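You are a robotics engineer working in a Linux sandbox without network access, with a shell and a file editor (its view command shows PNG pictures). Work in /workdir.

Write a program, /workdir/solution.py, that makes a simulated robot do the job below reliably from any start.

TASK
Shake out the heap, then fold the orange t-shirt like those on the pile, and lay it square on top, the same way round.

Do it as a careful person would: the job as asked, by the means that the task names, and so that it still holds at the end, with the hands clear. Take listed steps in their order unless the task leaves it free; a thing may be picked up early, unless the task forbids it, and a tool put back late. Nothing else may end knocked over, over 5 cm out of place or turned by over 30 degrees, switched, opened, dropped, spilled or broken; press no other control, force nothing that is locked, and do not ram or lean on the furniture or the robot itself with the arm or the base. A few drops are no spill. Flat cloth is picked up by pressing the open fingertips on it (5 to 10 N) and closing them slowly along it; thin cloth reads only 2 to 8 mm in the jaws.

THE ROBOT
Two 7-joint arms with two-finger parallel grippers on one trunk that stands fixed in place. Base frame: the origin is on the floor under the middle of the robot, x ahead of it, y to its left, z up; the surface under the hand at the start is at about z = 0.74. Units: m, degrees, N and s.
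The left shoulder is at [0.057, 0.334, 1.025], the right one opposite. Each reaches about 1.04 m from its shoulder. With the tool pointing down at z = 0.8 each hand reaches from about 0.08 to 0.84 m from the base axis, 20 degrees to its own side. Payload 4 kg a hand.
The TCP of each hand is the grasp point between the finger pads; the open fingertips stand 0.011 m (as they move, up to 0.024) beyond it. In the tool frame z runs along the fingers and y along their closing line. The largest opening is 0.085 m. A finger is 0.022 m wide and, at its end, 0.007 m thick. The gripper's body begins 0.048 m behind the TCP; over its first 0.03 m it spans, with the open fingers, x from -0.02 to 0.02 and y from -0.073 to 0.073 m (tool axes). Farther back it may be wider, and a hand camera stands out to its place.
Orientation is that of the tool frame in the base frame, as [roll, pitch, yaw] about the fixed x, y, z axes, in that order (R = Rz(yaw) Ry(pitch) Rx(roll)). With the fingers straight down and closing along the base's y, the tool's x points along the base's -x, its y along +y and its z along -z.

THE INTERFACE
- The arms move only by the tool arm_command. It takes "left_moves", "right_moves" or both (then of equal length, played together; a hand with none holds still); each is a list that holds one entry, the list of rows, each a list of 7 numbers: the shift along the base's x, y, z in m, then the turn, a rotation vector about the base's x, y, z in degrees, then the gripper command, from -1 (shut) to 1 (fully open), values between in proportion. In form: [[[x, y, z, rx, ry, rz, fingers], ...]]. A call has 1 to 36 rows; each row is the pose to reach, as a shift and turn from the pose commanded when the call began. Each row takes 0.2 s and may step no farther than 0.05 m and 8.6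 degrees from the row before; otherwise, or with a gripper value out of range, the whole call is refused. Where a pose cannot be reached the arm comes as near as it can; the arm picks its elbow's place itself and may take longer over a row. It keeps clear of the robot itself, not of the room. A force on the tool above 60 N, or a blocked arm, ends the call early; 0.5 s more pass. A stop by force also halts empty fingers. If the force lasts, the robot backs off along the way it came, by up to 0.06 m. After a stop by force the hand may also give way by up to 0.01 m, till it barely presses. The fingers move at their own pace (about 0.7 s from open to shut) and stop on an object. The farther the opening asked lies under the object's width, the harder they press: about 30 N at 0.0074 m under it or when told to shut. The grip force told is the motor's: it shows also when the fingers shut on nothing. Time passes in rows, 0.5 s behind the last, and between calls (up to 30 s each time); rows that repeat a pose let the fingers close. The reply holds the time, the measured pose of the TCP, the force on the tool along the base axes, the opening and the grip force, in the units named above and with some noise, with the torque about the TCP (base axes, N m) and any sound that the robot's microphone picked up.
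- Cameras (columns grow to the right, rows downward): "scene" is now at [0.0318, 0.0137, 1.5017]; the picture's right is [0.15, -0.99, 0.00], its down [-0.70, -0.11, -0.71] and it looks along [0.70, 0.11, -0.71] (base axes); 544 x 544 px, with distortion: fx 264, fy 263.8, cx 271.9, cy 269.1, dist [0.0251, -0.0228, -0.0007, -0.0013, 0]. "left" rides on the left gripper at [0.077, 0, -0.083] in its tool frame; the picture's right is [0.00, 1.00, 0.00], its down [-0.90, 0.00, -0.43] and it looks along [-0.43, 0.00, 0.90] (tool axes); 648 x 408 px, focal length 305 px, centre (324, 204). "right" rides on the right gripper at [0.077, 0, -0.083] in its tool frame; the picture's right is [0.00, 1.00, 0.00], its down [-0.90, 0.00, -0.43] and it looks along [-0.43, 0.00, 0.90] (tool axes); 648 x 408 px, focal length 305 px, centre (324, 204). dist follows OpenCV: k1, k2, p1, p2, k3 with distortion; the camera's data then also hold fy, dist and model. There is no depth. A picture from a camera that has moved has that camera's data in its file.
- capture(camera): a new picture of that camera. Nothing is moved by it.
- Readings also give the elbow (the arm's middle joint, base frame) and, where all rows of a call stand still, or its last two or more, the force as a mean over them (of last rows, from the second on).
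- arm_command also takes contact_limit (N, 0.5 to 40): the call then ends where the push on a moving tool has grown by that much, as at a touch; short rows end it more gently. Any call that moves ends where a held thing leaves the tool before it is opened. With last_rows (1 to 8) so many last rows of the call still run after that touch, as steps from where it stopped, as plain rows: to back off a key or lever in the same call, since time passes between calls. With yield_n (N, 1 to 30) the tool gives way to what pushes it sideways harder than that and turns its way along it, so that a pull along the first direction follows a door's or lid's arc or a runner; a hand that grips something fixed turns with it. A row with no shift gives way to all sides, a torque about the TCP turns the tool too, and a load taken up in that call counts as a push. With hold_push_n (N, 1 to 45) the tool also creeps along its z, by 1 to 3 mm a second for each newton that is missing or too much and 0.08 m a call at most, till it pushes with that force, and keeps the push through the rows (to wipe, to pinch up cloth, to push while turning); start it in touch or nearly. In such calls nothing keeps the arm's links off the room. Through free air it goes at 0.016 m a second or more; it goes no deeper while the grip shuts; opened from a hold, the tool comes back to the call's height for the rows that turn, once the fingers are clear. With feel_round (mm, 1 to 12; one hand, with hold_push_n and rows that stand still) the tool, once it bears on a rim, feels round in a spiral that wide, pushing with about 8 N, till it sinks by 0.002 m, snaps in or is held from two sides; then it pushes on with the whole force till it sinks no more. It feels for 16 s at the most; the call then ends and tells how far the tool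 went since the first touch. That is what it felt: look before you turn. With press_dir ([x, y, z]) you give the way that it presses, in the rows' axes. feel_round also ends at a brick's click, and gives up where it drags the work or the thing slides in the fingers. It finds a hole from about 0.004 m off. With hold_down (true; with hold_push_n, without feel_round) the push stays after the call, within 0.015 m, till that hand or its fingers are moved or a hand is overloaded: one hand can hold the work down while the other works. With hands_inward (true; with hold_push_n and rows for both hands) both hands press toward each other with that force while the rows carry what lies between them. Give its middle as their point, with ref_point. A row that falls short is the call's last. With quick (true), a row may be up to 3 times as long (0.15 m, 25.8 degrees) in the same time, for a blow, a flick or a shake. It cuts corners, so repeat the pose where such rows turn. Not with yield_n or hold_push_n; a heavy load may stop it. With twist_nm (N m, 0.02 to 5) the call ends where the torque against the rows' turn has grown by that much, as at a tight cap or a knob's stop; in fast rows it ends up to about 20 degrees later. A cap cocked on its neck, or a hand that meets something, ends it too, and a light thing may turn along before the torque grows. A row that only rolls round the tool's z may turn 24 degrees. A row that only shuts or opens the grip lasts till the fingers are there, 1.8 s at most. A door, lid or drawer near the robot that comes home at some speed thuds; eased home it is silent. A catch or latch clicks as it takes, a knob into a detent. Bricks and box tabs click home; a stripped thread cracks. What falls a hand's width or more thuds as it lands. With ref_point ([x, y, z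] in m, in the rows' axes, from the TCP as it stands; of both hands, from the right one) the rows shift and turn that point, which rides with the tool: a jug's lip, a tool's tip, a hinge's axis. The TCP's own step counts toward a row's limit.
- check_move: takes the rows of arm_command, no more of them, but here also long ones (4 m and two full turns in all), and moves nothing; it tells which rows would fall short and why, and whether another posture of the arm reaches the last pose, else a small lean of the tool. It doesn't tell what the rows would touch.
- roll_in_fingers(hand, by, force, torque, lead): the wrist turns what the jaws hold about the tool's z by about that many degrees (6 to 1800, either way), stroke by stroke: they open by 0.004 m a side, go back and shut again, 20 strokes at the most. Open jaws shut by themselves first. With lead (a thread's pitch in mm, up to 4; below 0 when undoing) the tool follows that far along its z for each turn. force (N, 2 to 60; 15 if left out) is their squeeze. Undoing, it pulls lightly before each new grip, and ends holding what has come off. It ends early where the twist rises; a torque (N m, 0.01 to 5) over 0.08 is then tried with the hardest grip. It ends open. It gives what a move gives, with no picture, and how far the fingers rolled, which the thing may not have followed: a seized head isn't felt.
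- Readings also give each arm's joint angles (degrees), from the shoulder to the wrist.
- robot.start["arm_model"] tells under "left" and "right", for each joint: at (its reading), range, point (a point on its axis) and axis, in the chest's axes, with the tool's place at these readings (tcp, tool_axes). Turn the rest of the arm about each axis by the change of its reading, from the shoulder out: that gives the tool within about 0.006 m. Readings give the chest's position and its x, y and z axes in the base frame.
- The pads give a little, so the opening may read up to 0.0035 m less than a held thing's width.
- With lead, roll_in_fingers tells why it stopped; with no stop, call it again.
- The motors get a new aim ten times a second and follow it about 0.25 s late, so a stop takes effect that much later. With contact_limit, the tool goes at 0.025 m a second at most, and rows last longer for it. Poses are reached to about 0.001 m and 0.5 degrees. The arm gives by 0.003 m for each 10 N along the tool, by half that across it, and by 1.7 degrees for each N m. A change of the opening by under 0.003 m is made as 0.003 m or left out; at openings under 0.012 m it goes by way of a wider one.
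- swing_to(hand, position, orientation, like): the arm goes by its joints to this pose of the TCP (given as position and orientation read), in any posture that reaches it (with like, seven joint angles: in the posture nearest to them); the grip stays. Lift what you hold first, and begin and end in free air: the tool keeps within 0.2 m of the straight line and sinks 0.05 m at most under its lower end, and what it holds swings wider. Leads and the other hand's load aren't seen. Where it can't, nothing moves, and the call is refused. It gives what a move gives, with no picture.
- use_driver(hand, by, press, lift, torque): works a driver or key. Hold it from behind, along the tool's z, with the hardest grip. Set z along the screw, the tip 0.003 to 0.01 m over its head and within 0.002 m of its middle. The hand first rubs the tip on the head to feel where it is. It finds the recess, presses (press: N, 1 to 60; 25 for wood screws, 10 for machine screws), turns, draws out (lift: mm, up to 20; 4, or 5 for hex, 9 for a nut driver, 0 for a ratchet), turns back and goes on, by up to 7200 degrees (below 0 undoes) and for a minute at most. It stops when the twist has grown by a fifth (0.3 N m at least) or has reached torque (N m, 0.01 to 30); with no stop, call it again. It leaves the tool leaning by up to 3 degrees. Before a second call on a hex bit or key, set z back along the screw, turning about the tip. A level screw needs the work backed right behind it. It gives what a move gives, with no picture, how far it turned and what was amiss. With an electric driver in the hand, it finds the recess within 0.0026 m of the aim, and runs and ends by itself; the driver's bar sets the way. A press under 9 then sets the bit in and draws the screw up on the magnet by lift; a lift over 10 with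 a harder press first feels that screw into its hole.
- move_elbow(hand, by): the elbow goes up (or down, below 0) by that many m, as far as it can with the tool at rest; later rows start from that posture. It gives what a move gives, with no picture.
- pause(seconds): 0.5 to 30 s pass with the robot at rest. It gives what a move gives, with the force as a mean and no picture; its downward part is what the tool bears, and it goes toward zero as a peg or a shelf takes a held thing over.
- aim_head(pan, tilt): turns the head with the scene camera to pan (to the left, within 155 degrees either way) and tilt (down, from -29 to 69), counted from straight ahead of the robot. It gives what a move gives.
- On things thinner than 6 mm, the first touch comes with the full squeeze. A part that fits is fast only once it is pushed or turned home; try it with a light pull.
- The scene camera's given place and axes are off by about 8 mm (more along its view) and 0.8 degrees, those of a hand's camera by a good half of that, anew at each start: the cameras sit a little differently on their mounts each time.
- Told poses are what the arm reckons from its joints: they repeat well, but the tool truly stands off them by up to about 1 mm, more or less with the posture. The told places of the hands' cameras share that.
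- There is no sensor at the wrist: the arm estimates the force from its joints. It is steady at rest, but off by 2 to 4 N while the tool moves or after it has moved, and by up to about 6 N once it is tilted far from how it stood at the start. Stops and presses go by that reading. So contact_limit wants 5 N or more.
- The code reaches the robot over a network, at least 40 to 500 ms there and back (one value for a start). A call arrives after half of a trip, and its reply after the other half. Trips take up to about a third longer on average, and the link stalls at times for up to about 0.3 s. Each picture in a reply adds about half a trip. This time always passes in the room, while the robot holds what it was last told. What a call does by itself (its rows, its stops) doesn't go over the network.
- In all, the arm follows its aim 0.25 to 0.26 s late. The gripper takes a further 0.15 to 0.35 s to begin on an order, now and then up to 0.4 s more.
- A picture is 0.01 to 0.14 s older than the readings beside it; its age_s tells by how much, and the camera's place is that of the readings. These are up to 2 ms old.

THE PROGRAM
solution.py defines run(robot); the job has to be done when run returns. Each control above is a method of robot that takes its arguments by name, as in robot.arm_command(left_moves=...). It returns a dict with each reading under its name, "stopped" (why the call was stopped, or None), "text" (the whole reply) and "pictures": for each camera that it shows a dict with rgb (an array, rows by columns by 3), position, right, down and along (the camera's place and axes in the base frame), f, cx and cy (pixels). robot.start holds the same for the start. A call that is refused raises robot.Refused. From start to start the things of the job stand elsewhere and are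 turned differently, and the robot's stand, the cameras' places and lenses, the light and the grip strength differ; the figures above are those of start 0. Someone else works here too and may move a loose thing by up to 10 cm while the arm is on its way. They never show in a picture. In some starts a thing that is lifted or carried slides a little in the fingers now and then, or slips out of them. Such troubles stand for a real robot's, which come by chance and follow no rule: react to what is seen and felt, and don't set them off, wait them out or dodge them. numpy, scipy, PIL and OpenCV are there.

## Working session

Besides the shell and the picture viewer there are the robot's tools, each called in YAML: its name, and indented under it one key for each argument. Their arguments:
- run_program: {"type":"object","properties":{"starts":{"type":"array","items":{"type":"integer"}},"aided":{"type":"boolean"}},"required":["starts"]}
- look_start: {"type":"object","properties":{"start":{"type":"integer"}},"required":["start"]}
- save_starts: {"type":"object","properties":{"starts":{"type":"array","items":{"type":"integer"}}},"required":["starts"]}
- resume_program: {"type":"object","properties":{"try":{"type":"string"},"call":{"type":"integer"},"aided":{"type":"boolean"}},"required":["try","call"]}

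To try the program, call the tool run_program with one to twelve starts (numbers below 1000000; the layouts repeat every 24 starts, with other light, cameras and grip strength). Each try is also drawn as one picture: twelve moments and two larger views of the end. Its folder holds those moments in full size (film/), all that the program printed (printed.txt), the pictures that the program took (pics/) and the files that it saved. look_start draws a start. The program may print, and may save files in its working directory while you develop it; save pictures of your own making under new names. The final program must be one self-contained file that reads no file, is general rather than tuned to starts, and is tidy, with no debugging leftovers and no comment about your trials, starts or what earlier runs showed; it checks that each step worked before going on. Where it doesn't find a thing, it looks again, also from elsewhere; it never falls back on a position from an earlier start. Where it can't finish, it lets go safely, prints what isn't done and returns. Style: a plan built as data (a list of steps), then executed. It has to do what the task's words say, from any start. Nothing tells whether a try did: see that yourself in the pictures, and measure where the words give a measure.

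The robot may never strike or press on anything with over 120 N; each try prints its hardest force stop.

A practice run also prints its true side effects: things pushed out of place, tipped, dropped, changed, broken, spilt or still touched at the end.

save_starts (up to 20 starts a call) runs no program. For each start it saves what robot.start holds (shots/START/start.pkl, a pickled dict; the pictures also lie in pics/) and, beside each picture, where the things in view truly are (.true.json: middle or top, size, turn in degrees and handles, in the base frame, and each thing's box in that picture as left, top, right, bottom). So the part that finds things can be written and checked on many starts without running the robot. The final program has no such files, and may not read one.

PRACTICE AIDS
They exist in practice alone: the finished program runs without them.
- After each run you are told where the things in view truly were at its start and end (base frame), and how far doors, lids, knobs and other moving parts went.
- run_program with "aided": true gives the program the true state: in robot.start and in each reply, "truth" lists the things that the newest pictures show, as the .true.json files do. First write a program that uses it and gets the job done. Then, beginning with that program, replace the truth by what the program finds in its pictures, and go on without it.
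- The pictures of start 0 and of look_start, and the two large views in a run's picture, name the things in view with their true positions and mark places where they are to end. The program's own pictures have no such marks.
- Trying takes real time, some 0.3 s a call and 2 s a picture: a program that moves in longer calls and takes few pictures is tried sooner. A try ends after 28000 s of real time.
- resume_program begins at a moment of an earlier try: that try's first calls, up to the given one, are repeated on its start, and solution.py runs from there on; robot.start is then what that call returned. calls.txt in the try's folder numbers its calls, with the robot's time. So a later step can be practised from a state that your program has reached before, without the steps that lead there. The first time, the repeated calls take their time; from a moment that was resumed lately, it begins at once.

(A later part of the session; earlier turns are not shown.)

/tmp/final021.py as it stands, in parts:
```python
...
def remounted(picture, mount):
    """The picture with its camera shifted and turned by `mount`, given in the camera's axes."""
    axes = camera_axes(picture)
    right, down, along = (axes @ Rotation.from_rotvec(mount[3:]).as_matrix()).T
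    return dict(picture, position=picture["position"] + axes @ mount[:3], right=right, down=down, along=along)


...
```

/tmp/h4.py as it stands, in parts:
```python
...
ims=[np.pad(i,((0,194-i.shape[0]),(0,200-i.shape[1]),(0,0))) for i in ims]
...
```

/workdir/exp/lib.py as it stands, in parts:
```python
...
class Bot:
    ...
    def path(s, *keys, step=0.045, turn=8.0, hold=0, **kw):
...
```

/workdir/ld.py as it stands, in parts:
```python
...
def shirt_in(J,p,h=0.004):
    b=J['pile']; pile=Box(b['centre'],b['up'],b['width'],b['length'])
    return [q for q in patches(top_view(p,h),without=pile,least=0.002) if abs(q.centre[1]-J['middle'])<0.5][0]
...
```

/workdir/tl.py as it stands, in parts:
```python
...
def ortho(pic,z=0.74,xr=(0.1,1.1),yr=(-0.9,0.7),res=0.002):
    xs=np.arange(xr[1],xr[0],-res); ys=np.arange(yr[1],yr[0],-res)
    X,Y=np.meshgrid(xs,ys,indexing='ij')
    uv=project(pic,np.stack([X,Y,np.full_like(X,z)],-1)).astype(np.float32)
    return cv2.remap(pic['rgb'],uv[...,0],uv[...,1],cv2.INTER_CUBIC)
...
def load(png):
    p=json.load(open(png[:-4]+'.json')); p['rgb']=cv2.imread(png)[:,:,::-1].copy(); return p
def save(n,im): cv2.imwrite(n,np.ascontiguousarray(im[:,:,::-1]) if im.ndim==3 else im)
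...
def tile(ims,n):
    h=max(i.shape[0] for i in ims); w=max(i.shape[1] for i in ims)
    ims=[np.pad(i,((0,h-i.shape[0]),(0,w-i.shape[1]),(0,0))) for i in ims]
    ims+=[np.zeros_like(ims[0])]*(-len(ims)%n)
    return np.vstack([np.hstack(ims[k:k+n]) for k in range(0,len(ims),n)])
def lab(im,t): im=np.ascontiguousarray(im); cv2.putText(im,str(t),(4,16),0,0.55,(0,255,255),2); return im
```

View /workdir/view/a.png

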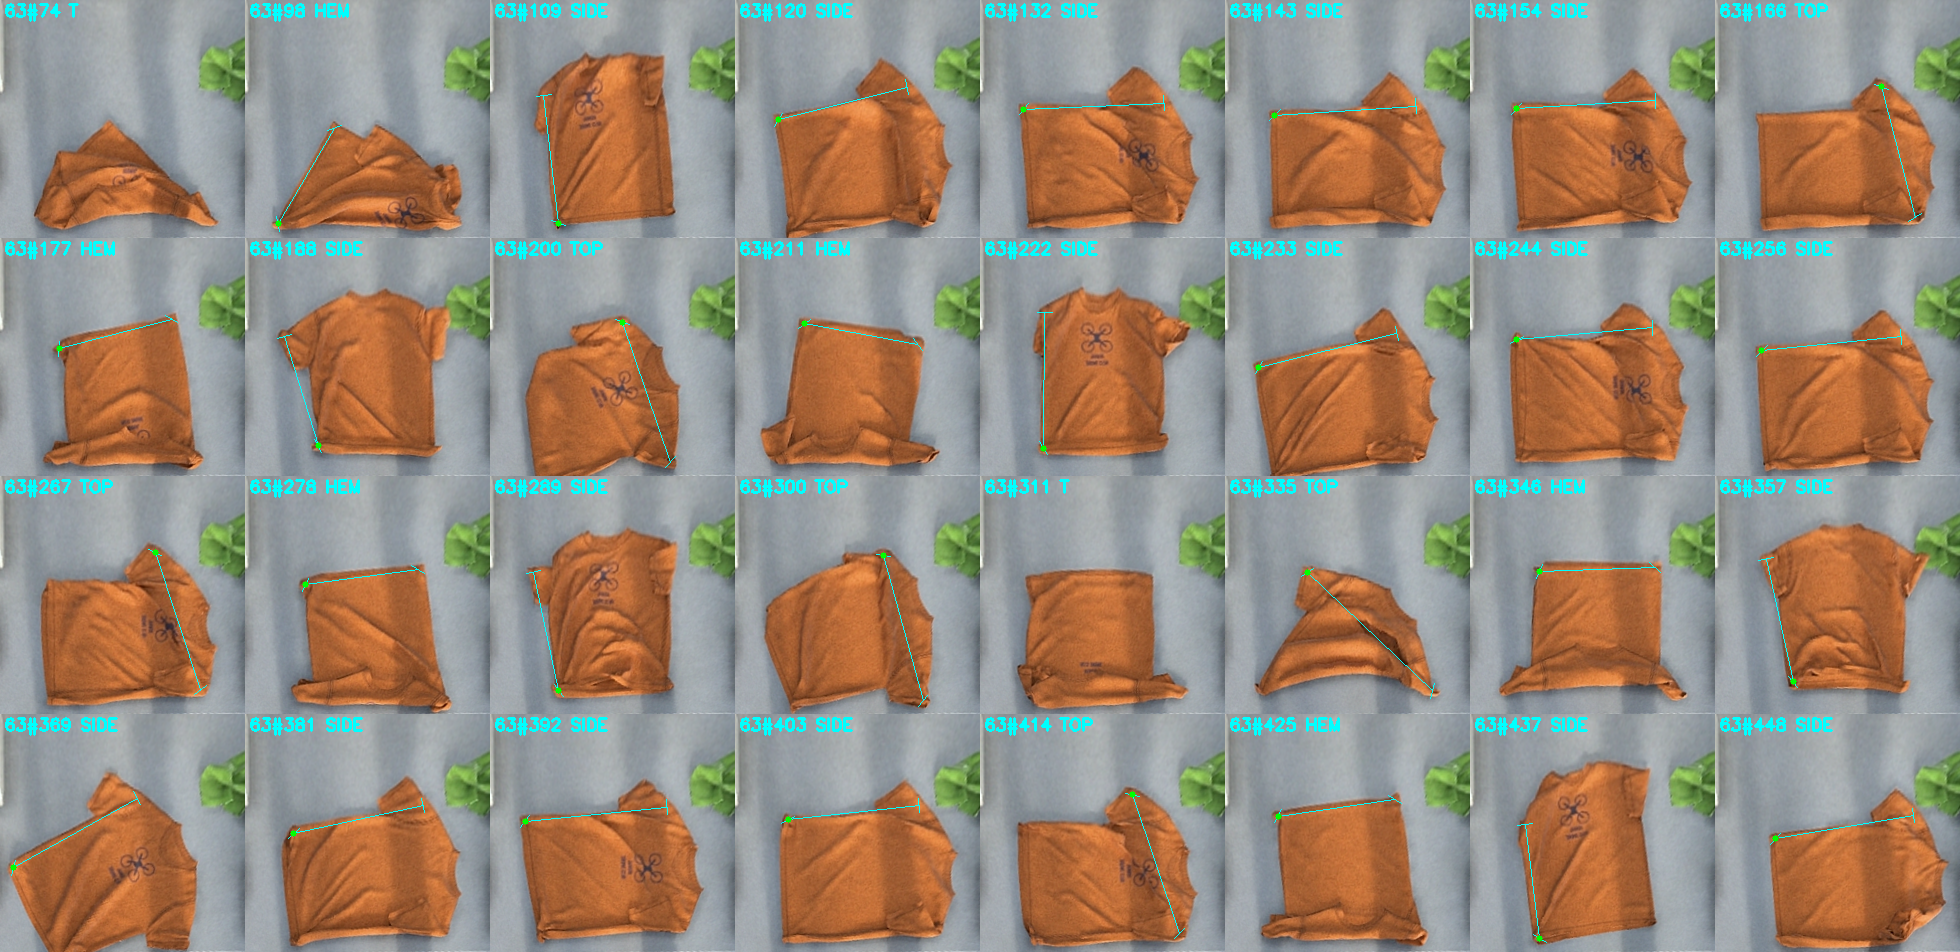

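```bash
cd /workdir; python /tmp/rv.py /tmp/R21.pkl 55,71 None 0.0033
```

```text
55#62 144s a0.148 up0 - SIDE  ['SIDE', 'TOP', 'SIDE', 'TOP'] 
55#73 175s a0.153 up-72 P T (retrail) ['TOP', 'TOP'] 
55#97 229s a0.100 up-48 - TOP  ['TOP', 'SIDE'] 
55#107 260s a0.122 up180 - HEM  ['HEM'] 
55#119 294s a0.157 up0 - SIDE  ['SIDE', 'TOP', 'SIDE', 'TOP'] 
55#130 326s a0.154 up-66 P T (retrail) ['TOP', 'HEM', 'TOP'] 
55#154 379s a0.091 up-54 - TOP  ['TOP', 'SIDE'] 
55#165 411s a0.106 up180 - T (retrail) [] 
55#190 467s a0.097 up-36 - TOP  ['TOP', 'SIDE'] 
55#200 497s a0.123 up180 - HEM  ['HEM'] 
55#211 529s a0.162 up0 - SIDE  ['SIDE', 'TOP', 'SIDE', 'TOP'] 
55#222 563s a0.160 up-72 P T (retrail) ['TOP', 'HEM', 'TOP'] 
55#246 615s a0.098 up-48 - TOP  ['TOP', 'SIDE'] 
55#256 646s a0.126 up180 - HEM  ['HEM'] 
55#268 679s a0.159 up0 - SIDE  ['SIDE', 'TOP', 'SIDE', 'TOP'] 
55#279 711s a0.159 up-72 P T (retrail) ['TOP', 'TOP'] 
55#303 765s a0.093 up-54 - TOP  ['TOP', 'SIDE'] 
55#314 796s a0.125 up180 - HEM  ['HEM'] 
55#326 827s a0.160 up0 - SIDE  ['SIDE', 'TOP', 'SIDE', 'TOP'] 
55#337 861s a0.161 up-72 P T (retrail) ['TOP', 'TOP'] 
55#361 920s a0.100 up-48 - TOP  ['TOP', 'SIDE'] 
55#371 952s a0.124 up180 - HEM  ['HEM'] 
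55#383 984s a0.161 up0 - SIDE  ['SIDE', 'TOP', 'SIDE', 'TOP'] 
55#394 1016s a0.168 up-66 P SIDE  ['SIDE', 'TOP', 'SIDE', 'HEM', 'TOP']    seam 0.002 0.450 0.213 0.192 0.150
55#405 1045s a0.167 up-84 - SIDE  ['SIDE', 'TOP', 'SIDE', 'HEM', 'TOP'] 
55#416 1075s a0.158 up-84 P CREASE  ['CREASE', 'SIDE', 'TOP', 'SIDE', 'HEM', 'TOP']    seam 0.005 0.481 0.172 0.160 0.149
55#427 1104s a0.137 up-96 - SIDE  ['SIDE', 'TOP', 'SIDE', 'HEM', 'TOP'] 
55#434 1121s a0.096 up-90 - SIDE  ['SIDE'] 
55#438 1129s a0.065 up-96 - T  [] 
55#443 1142s a0.051 up-96 - T  [] 
71#74 185s a0.117 up-174 - HEM  ['HEM'] 
71#86 221s a0.153 up0 - SIDE  ['SIDE', 'TOP', 'SIDE', 'TOP'] 
71#97 254s a0.157 up-72 P TOP  ['TOP', 'TOP'] 
71#107 289s a0.123 up174 - HEM  ['HEM'] 
71#118 320s a0.158 up0 P SIDE  ['SIDE', 'TOP', 'SIDE', 'TOP'] 
71#129 355s a0.168 up-72 - TOP  ['TOP', 'TOP'] 
71#140 392s a0.123 up180 - HEM  ['HEM'] 
71#151 424s a0.155 up-6 - SIDE  ['SIDE', 'TOP', 'SIDE', 'TOP'] 
71#163 461s a0.157 up-72 P TOP  ['TOP', 'TOP'] 
71#173 495s a0.138 up174 - HEM  ['HEM'] 
71#185 531s a0.156 up0 P SIDE  ['SIDE', 'TOP', 'SIDE', 'TOP'] 
71#196 565s a0.163 up-78 - SIDE  ['SIDE', 'TOP', 'SIDE', 'TOP'] 
71#207 596s a0.149 up-78 P CREASE  ['CREASE', 'SIDE', 'TOP', 'SIDE', 'HEM', 'TOP']    seam 0.001 0.459 0.184 0.171 0.136
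71#218 626s a0.136 up-96 - SIDE  ['SIDE', 'TOP', 'SIDE', 'HEM', 'TOP'] 
71#225 643s a0.096 up-90 - T  [] 
71#229 653s a0.065 up-96 - T  [] 
71#234 666s a0.048 up-96 - T  [] 
```

View /workdir/view/a.png

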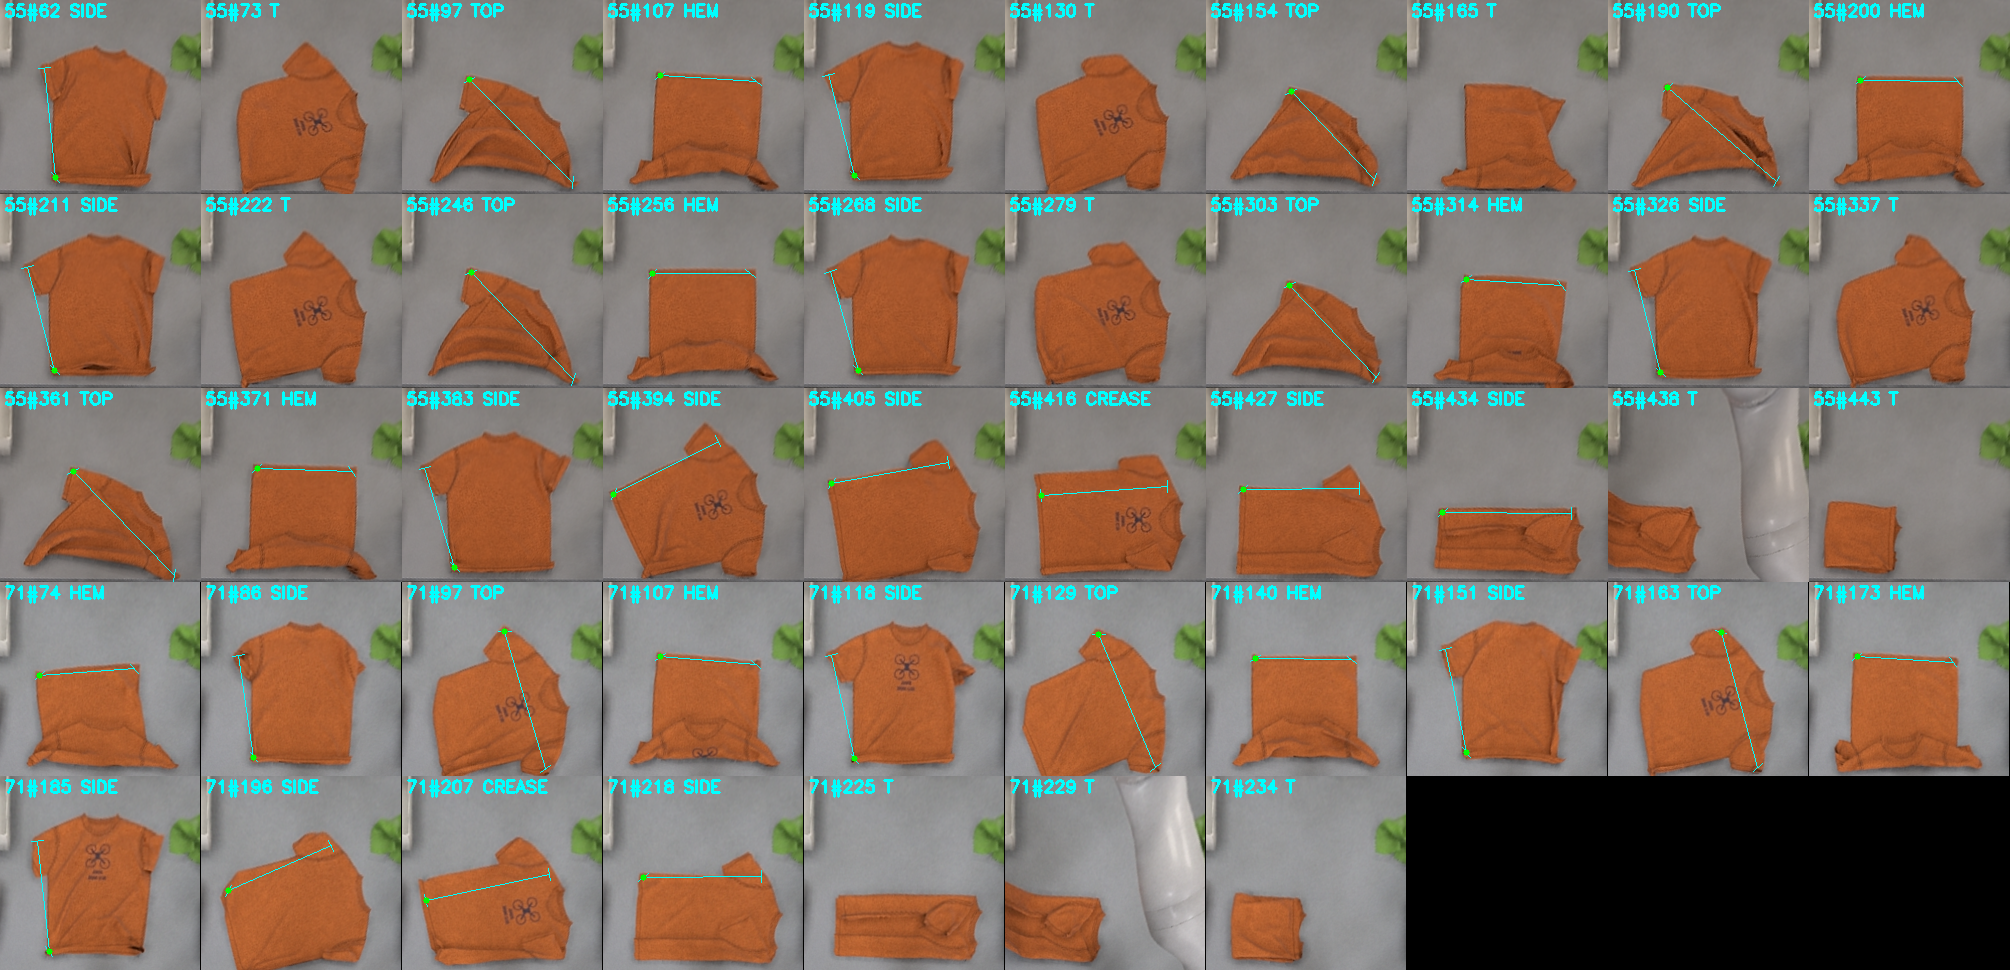

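```bash
cd /workdir; cat /tmp/h4.py; cat > /tmp/z1.py <<'E'
import sys; sys.path.insert(0,'/workdir')
from ld import *
R=pickle.load(open('/tmp/R21.pkl','rb')); ims=[]
for w in sys.argv[1].split(','):
    run,c=w.split('#'); J,M=R['021_start'+run]; m=[m for m in M if m['call']==int(c)][0]
    p=dict(remounted(load(m['file']),J['mounts']['scene']),camera='scene')
    xr=(J['near']-0.07,J['near']+0.45); yr=(J['middle']-.33,J['middle']+.3); r=0.00105
    im=ortho(p,0.745,xr,yr,r); g=im.astype(np.float32); s=shirt_in(J,p,0.005)
    im=np.uint8(np.clip(g*190/np.percentile(g[...,0],90),0,255))
    px=lambda q:(int((yr[1]-q[1])/r),int((xr[1]-q[0])/r))
    for x in np.arange(0,0.41,0.1):
        cv2.circle(im,px([J['near']+x,J['middle']+0.27]),3,(255,255,0),-1)
    ims.append(lab(im,w))
save('/workdir/view/a.png',tile(ims,3))
E
python /tmp/z1.py 63#132,63#143,63#392,55#405,55#416,51#348
```

```text
import sys; sys.path.insert(0,'/workdir')
from ld import *
M=list(moments(sys.argv[1],'laid,hang')); ims=[]
for a,b,c in zip(M,M[1:],M[2:]):
    if len({x[0].split('#')[0] for x in (a,b,c)})>1 or b[3].get('top_z',0)<1 or a[3].get('top_z',1)>1 or c[3].get('top_z',1)>1: continue
    def ang(T): return heading(np.array(T['neck'][:2])-np.array(T['own_corners'][:2])[:,:2].mean(0))
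    if not(abs(ang(a[3]))<20 and -110<ang(c[3])<-50 and a[3]['lies_open']>0.65): continue
    T=b[3]; oc=np.array(T['own_corners']); J=b[1]
    hang=Sheet(b[2],[J['near']+0.26,J['middle']+0.3,1.36],[0,0,-1],[0,-1,0],(0.6,0.6),0.003).rgb
    oc2=np.array(c[3]['own_corners']); s=shirt_in(c[1],c[2],0.005); k=np.argmax(oc2[:2,0]); tuck=np.linalg.norm(s.outline-oc2[k,:2],axis=1).min()
    lo=np.argmin(oc[:2,2]); hi=1-lo
    print(a[0],f"ang{ang(c[3]):.0f} tuck{tuck:.3f} z{oc2[k,2]:.3f} free hem",np.round(oc[lo]-oc[hi],3),'free sleeve',np.round(oc[2+np.argmin(oc[2:,2])]-oc[hi],3))
    ims+= [draw(a[0][1:],a[1],a[2],None,[],0.0033)[:194,:200],hang[:194,:200],draw(f'{tuck:.3f}',c[1],c[2],None,[],0.0033)[:194,:200]]
ims=[np.pad(i,((0,194-i.shape[0]),(0,200-i.shape[1]),(0,0))) for i in ims]
save('/workdir/view/a.png',tile(ims,9))
```

View /workdir/view/a.png

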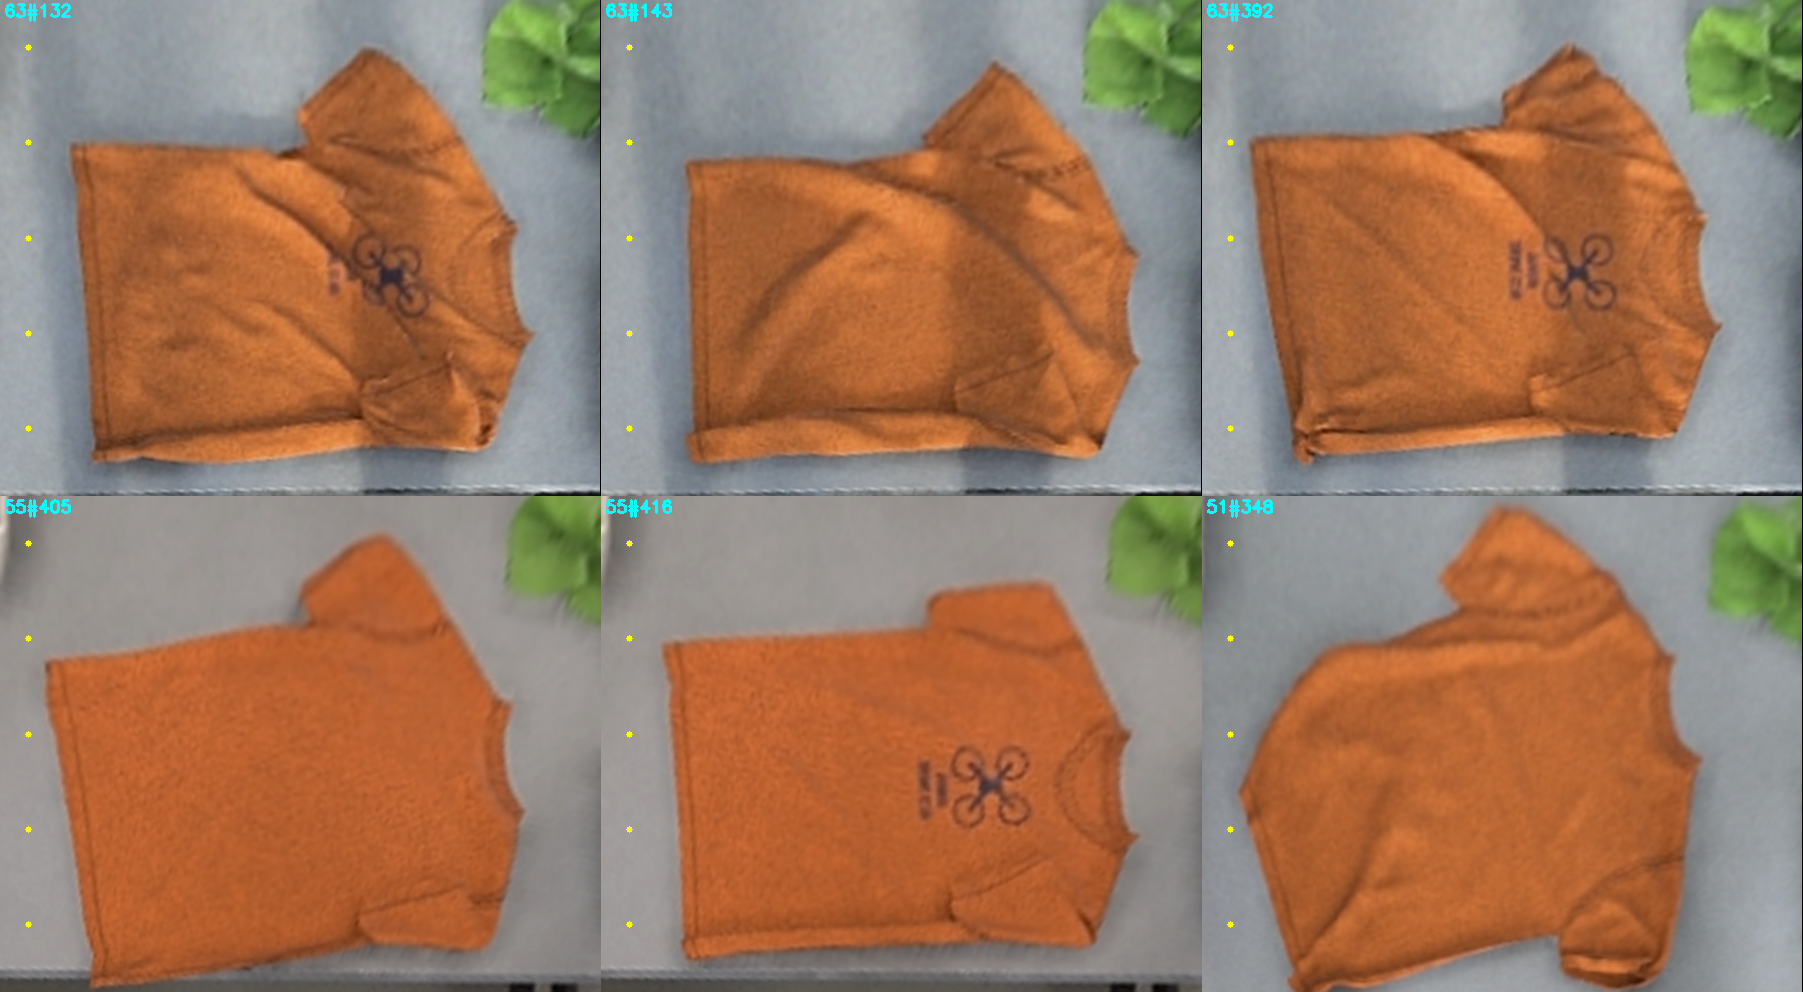

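```bash
cd /workdir; ls -d runs/01[6-9]_start{15,3,7,23}; python vw.py '01[6-9]_start15,01[6-9]_start3' laid 9 0.003; cp view/a.png view/b.png; python /tmp/h4.py '020_*,019_*'
```

```text
runs/016_start15
runs/016_start23
runs/016_start7
runs/019_start15
runs/019_start23
runs/019_start3
runs/019_start7
020.26#63 ang-80 tuck0.002 z0.748 free hem [-0.033  0.036 -0.315] free sleeve [-0.015 -0.296 -0.445]
020.28#101 ang-72 tuck0.084 z0.742 free hem [-0.057 -0.059 -0.317] free sleeve [ 0.    -0.258 -0.486]
020.28#145 ang-75 tuck0.005 z0.742 free hem [ 0.016  0.041 -0.316] free sleeve [-0.005 -0.278 -0.463]
020.29#108 ang-84 tuck0.006 z0.742 free hem [-0.028  0.027 -0.309] free sleeve [-0.045 -0.288 -0.437]
020.32#63 ang-81 tuck0.001 z0.742 free hem [-0.004  0.027 -0.336] free sleeve [ 0.014 -0.308 -0.449]
020.37#113 ang-81 tuck0.000 z0.745 free hem [-0.005  0.034 -0.312] free sleeve [ 0.023 -0.29  -0.458]
020.38#88 ang-74 tuck0.002 z0.742 free hem [ 0.     0.058 -0.326] free sleeve [-0.054 -0.243 -0.5  ]
020.40#63 ang-72 tuck0.037 z0.753 free hem [-0.064 -0.031 -0.298] free sleeve [-0.005 -0.263 -0.472]
020.40#124 ang-74 tuck0.004 z0.742 free hem [ 0.041  0.029 -0.33 ] free sleeve [ 0.03  -0.239 -0.494]
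020.42#63 ang-76 tuck0.054 z0.742 free hem [-0.083 -0.014 -0.307] free sleeve [ 0.013 -0.273 -0.459]
020.42#99 ang-78 tuck0.023 z0.750 free hem [-0.06   0.004 -0.33 ] free sleeve [ 0.001 -0.257 -0.463]
020.44#100 ang-75 tuck0.051 z0.742 free hem [-0.058 -0.007 -0.316] free sleeve [-0.01  -0.301 -0.48 ]
020.44#149 ang-69 tuck0.035 z0.746 free hem [ 0.003  0.021 -0.331] free sleeve [ 0.008 -0.219 -0.483]
020.45#89 ang-75 tuck0.001 z0.749 free hem [ 0.032  0.044 -0.333] free sleeve [-0.002 -0.25  -0.498]
020.46#63 ang-80 tuck0.002 z0.748 free hem [ 0.022  0.013 -0.318] free sleeve [ 0.014 -0.284 -0.452]
019.1#63 ang-72 tuck0.000 z0.745 free hem [-0.04   0.048 -0.286] free sleeve [ 0.029 -0.253 -0.44 ]
019.3#99 ang-101 tuck0.004 z0.742 free hem [-0.038 -0.038 -0.199] free sleeve [-0.021 -0.395 -0.301]
019.6#88 ang-77 tuck0.003 z0.748 free hem [-0.013  0.027 -0.344] free sleeve [-0.02  -0.27  -0.497]
019.7#88 ang-73 tuck0.001 z0.747 free hem [-0.023  0.035 -0.297] free sleeve [ 0.019 -0.287 -0.464]
019.9#127 ang-78 tuck0.003 z0.745 free hem [-0.021  0.03  -0.34 ] free sleeve [-0.007 -0.297 -0.493]
019.10#89 ang-80 tuck0.004 z0.749 free hem [-0.036  0.038 -0.303] free sleeve [ 0.02  -0.283 -0.456]
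019.11#63 ang-82 tuck0.005 z0.743 free hem [-0.028  0.017 -0.323] free sleeve [-0.014 -0.314 -0.439]
019.11#205 ang-79 tuck0.004 z0.742 free hem [-0.009  0.024 -0.327] free sleeve [-0.03  -0.31  -0.462]
019.12#63 ang-77 tuck0.004 z0.751 free hem [-0.056  0.011 -0.317] free sleeve [-0.005 -0.285 -0.446]
019.12#169 ang-68 tuck0.041 z0.742 free hem [-0.039  0.051 -0.318] free sleeve [ 0.006 -0.244 -0.484]
019.15#88 ang-106 tuck0.008 z0.749 free hem [ 0.027 -0.069 -0.224] free sleeve [-0.025 -0.27  -0.239]
019.17#113 ang-75 tuck0.038 z0.742 free hem [-0.034  0.021 -0.333] free sleeve [-0.005 -0.277 -0.488]
019.19#111 ang-73 tuck0.048 z0.747 free hem [-0.027 -0.028 -0.33 ] free sleeve [-0.033 -0.247 -0.5  ]
019.23#138 ang-70 tuck0.009 z0.742 free hem [ 0.02   0.065 -0.314] free sleeve [ 0.044 -0.203 -0.485]
```

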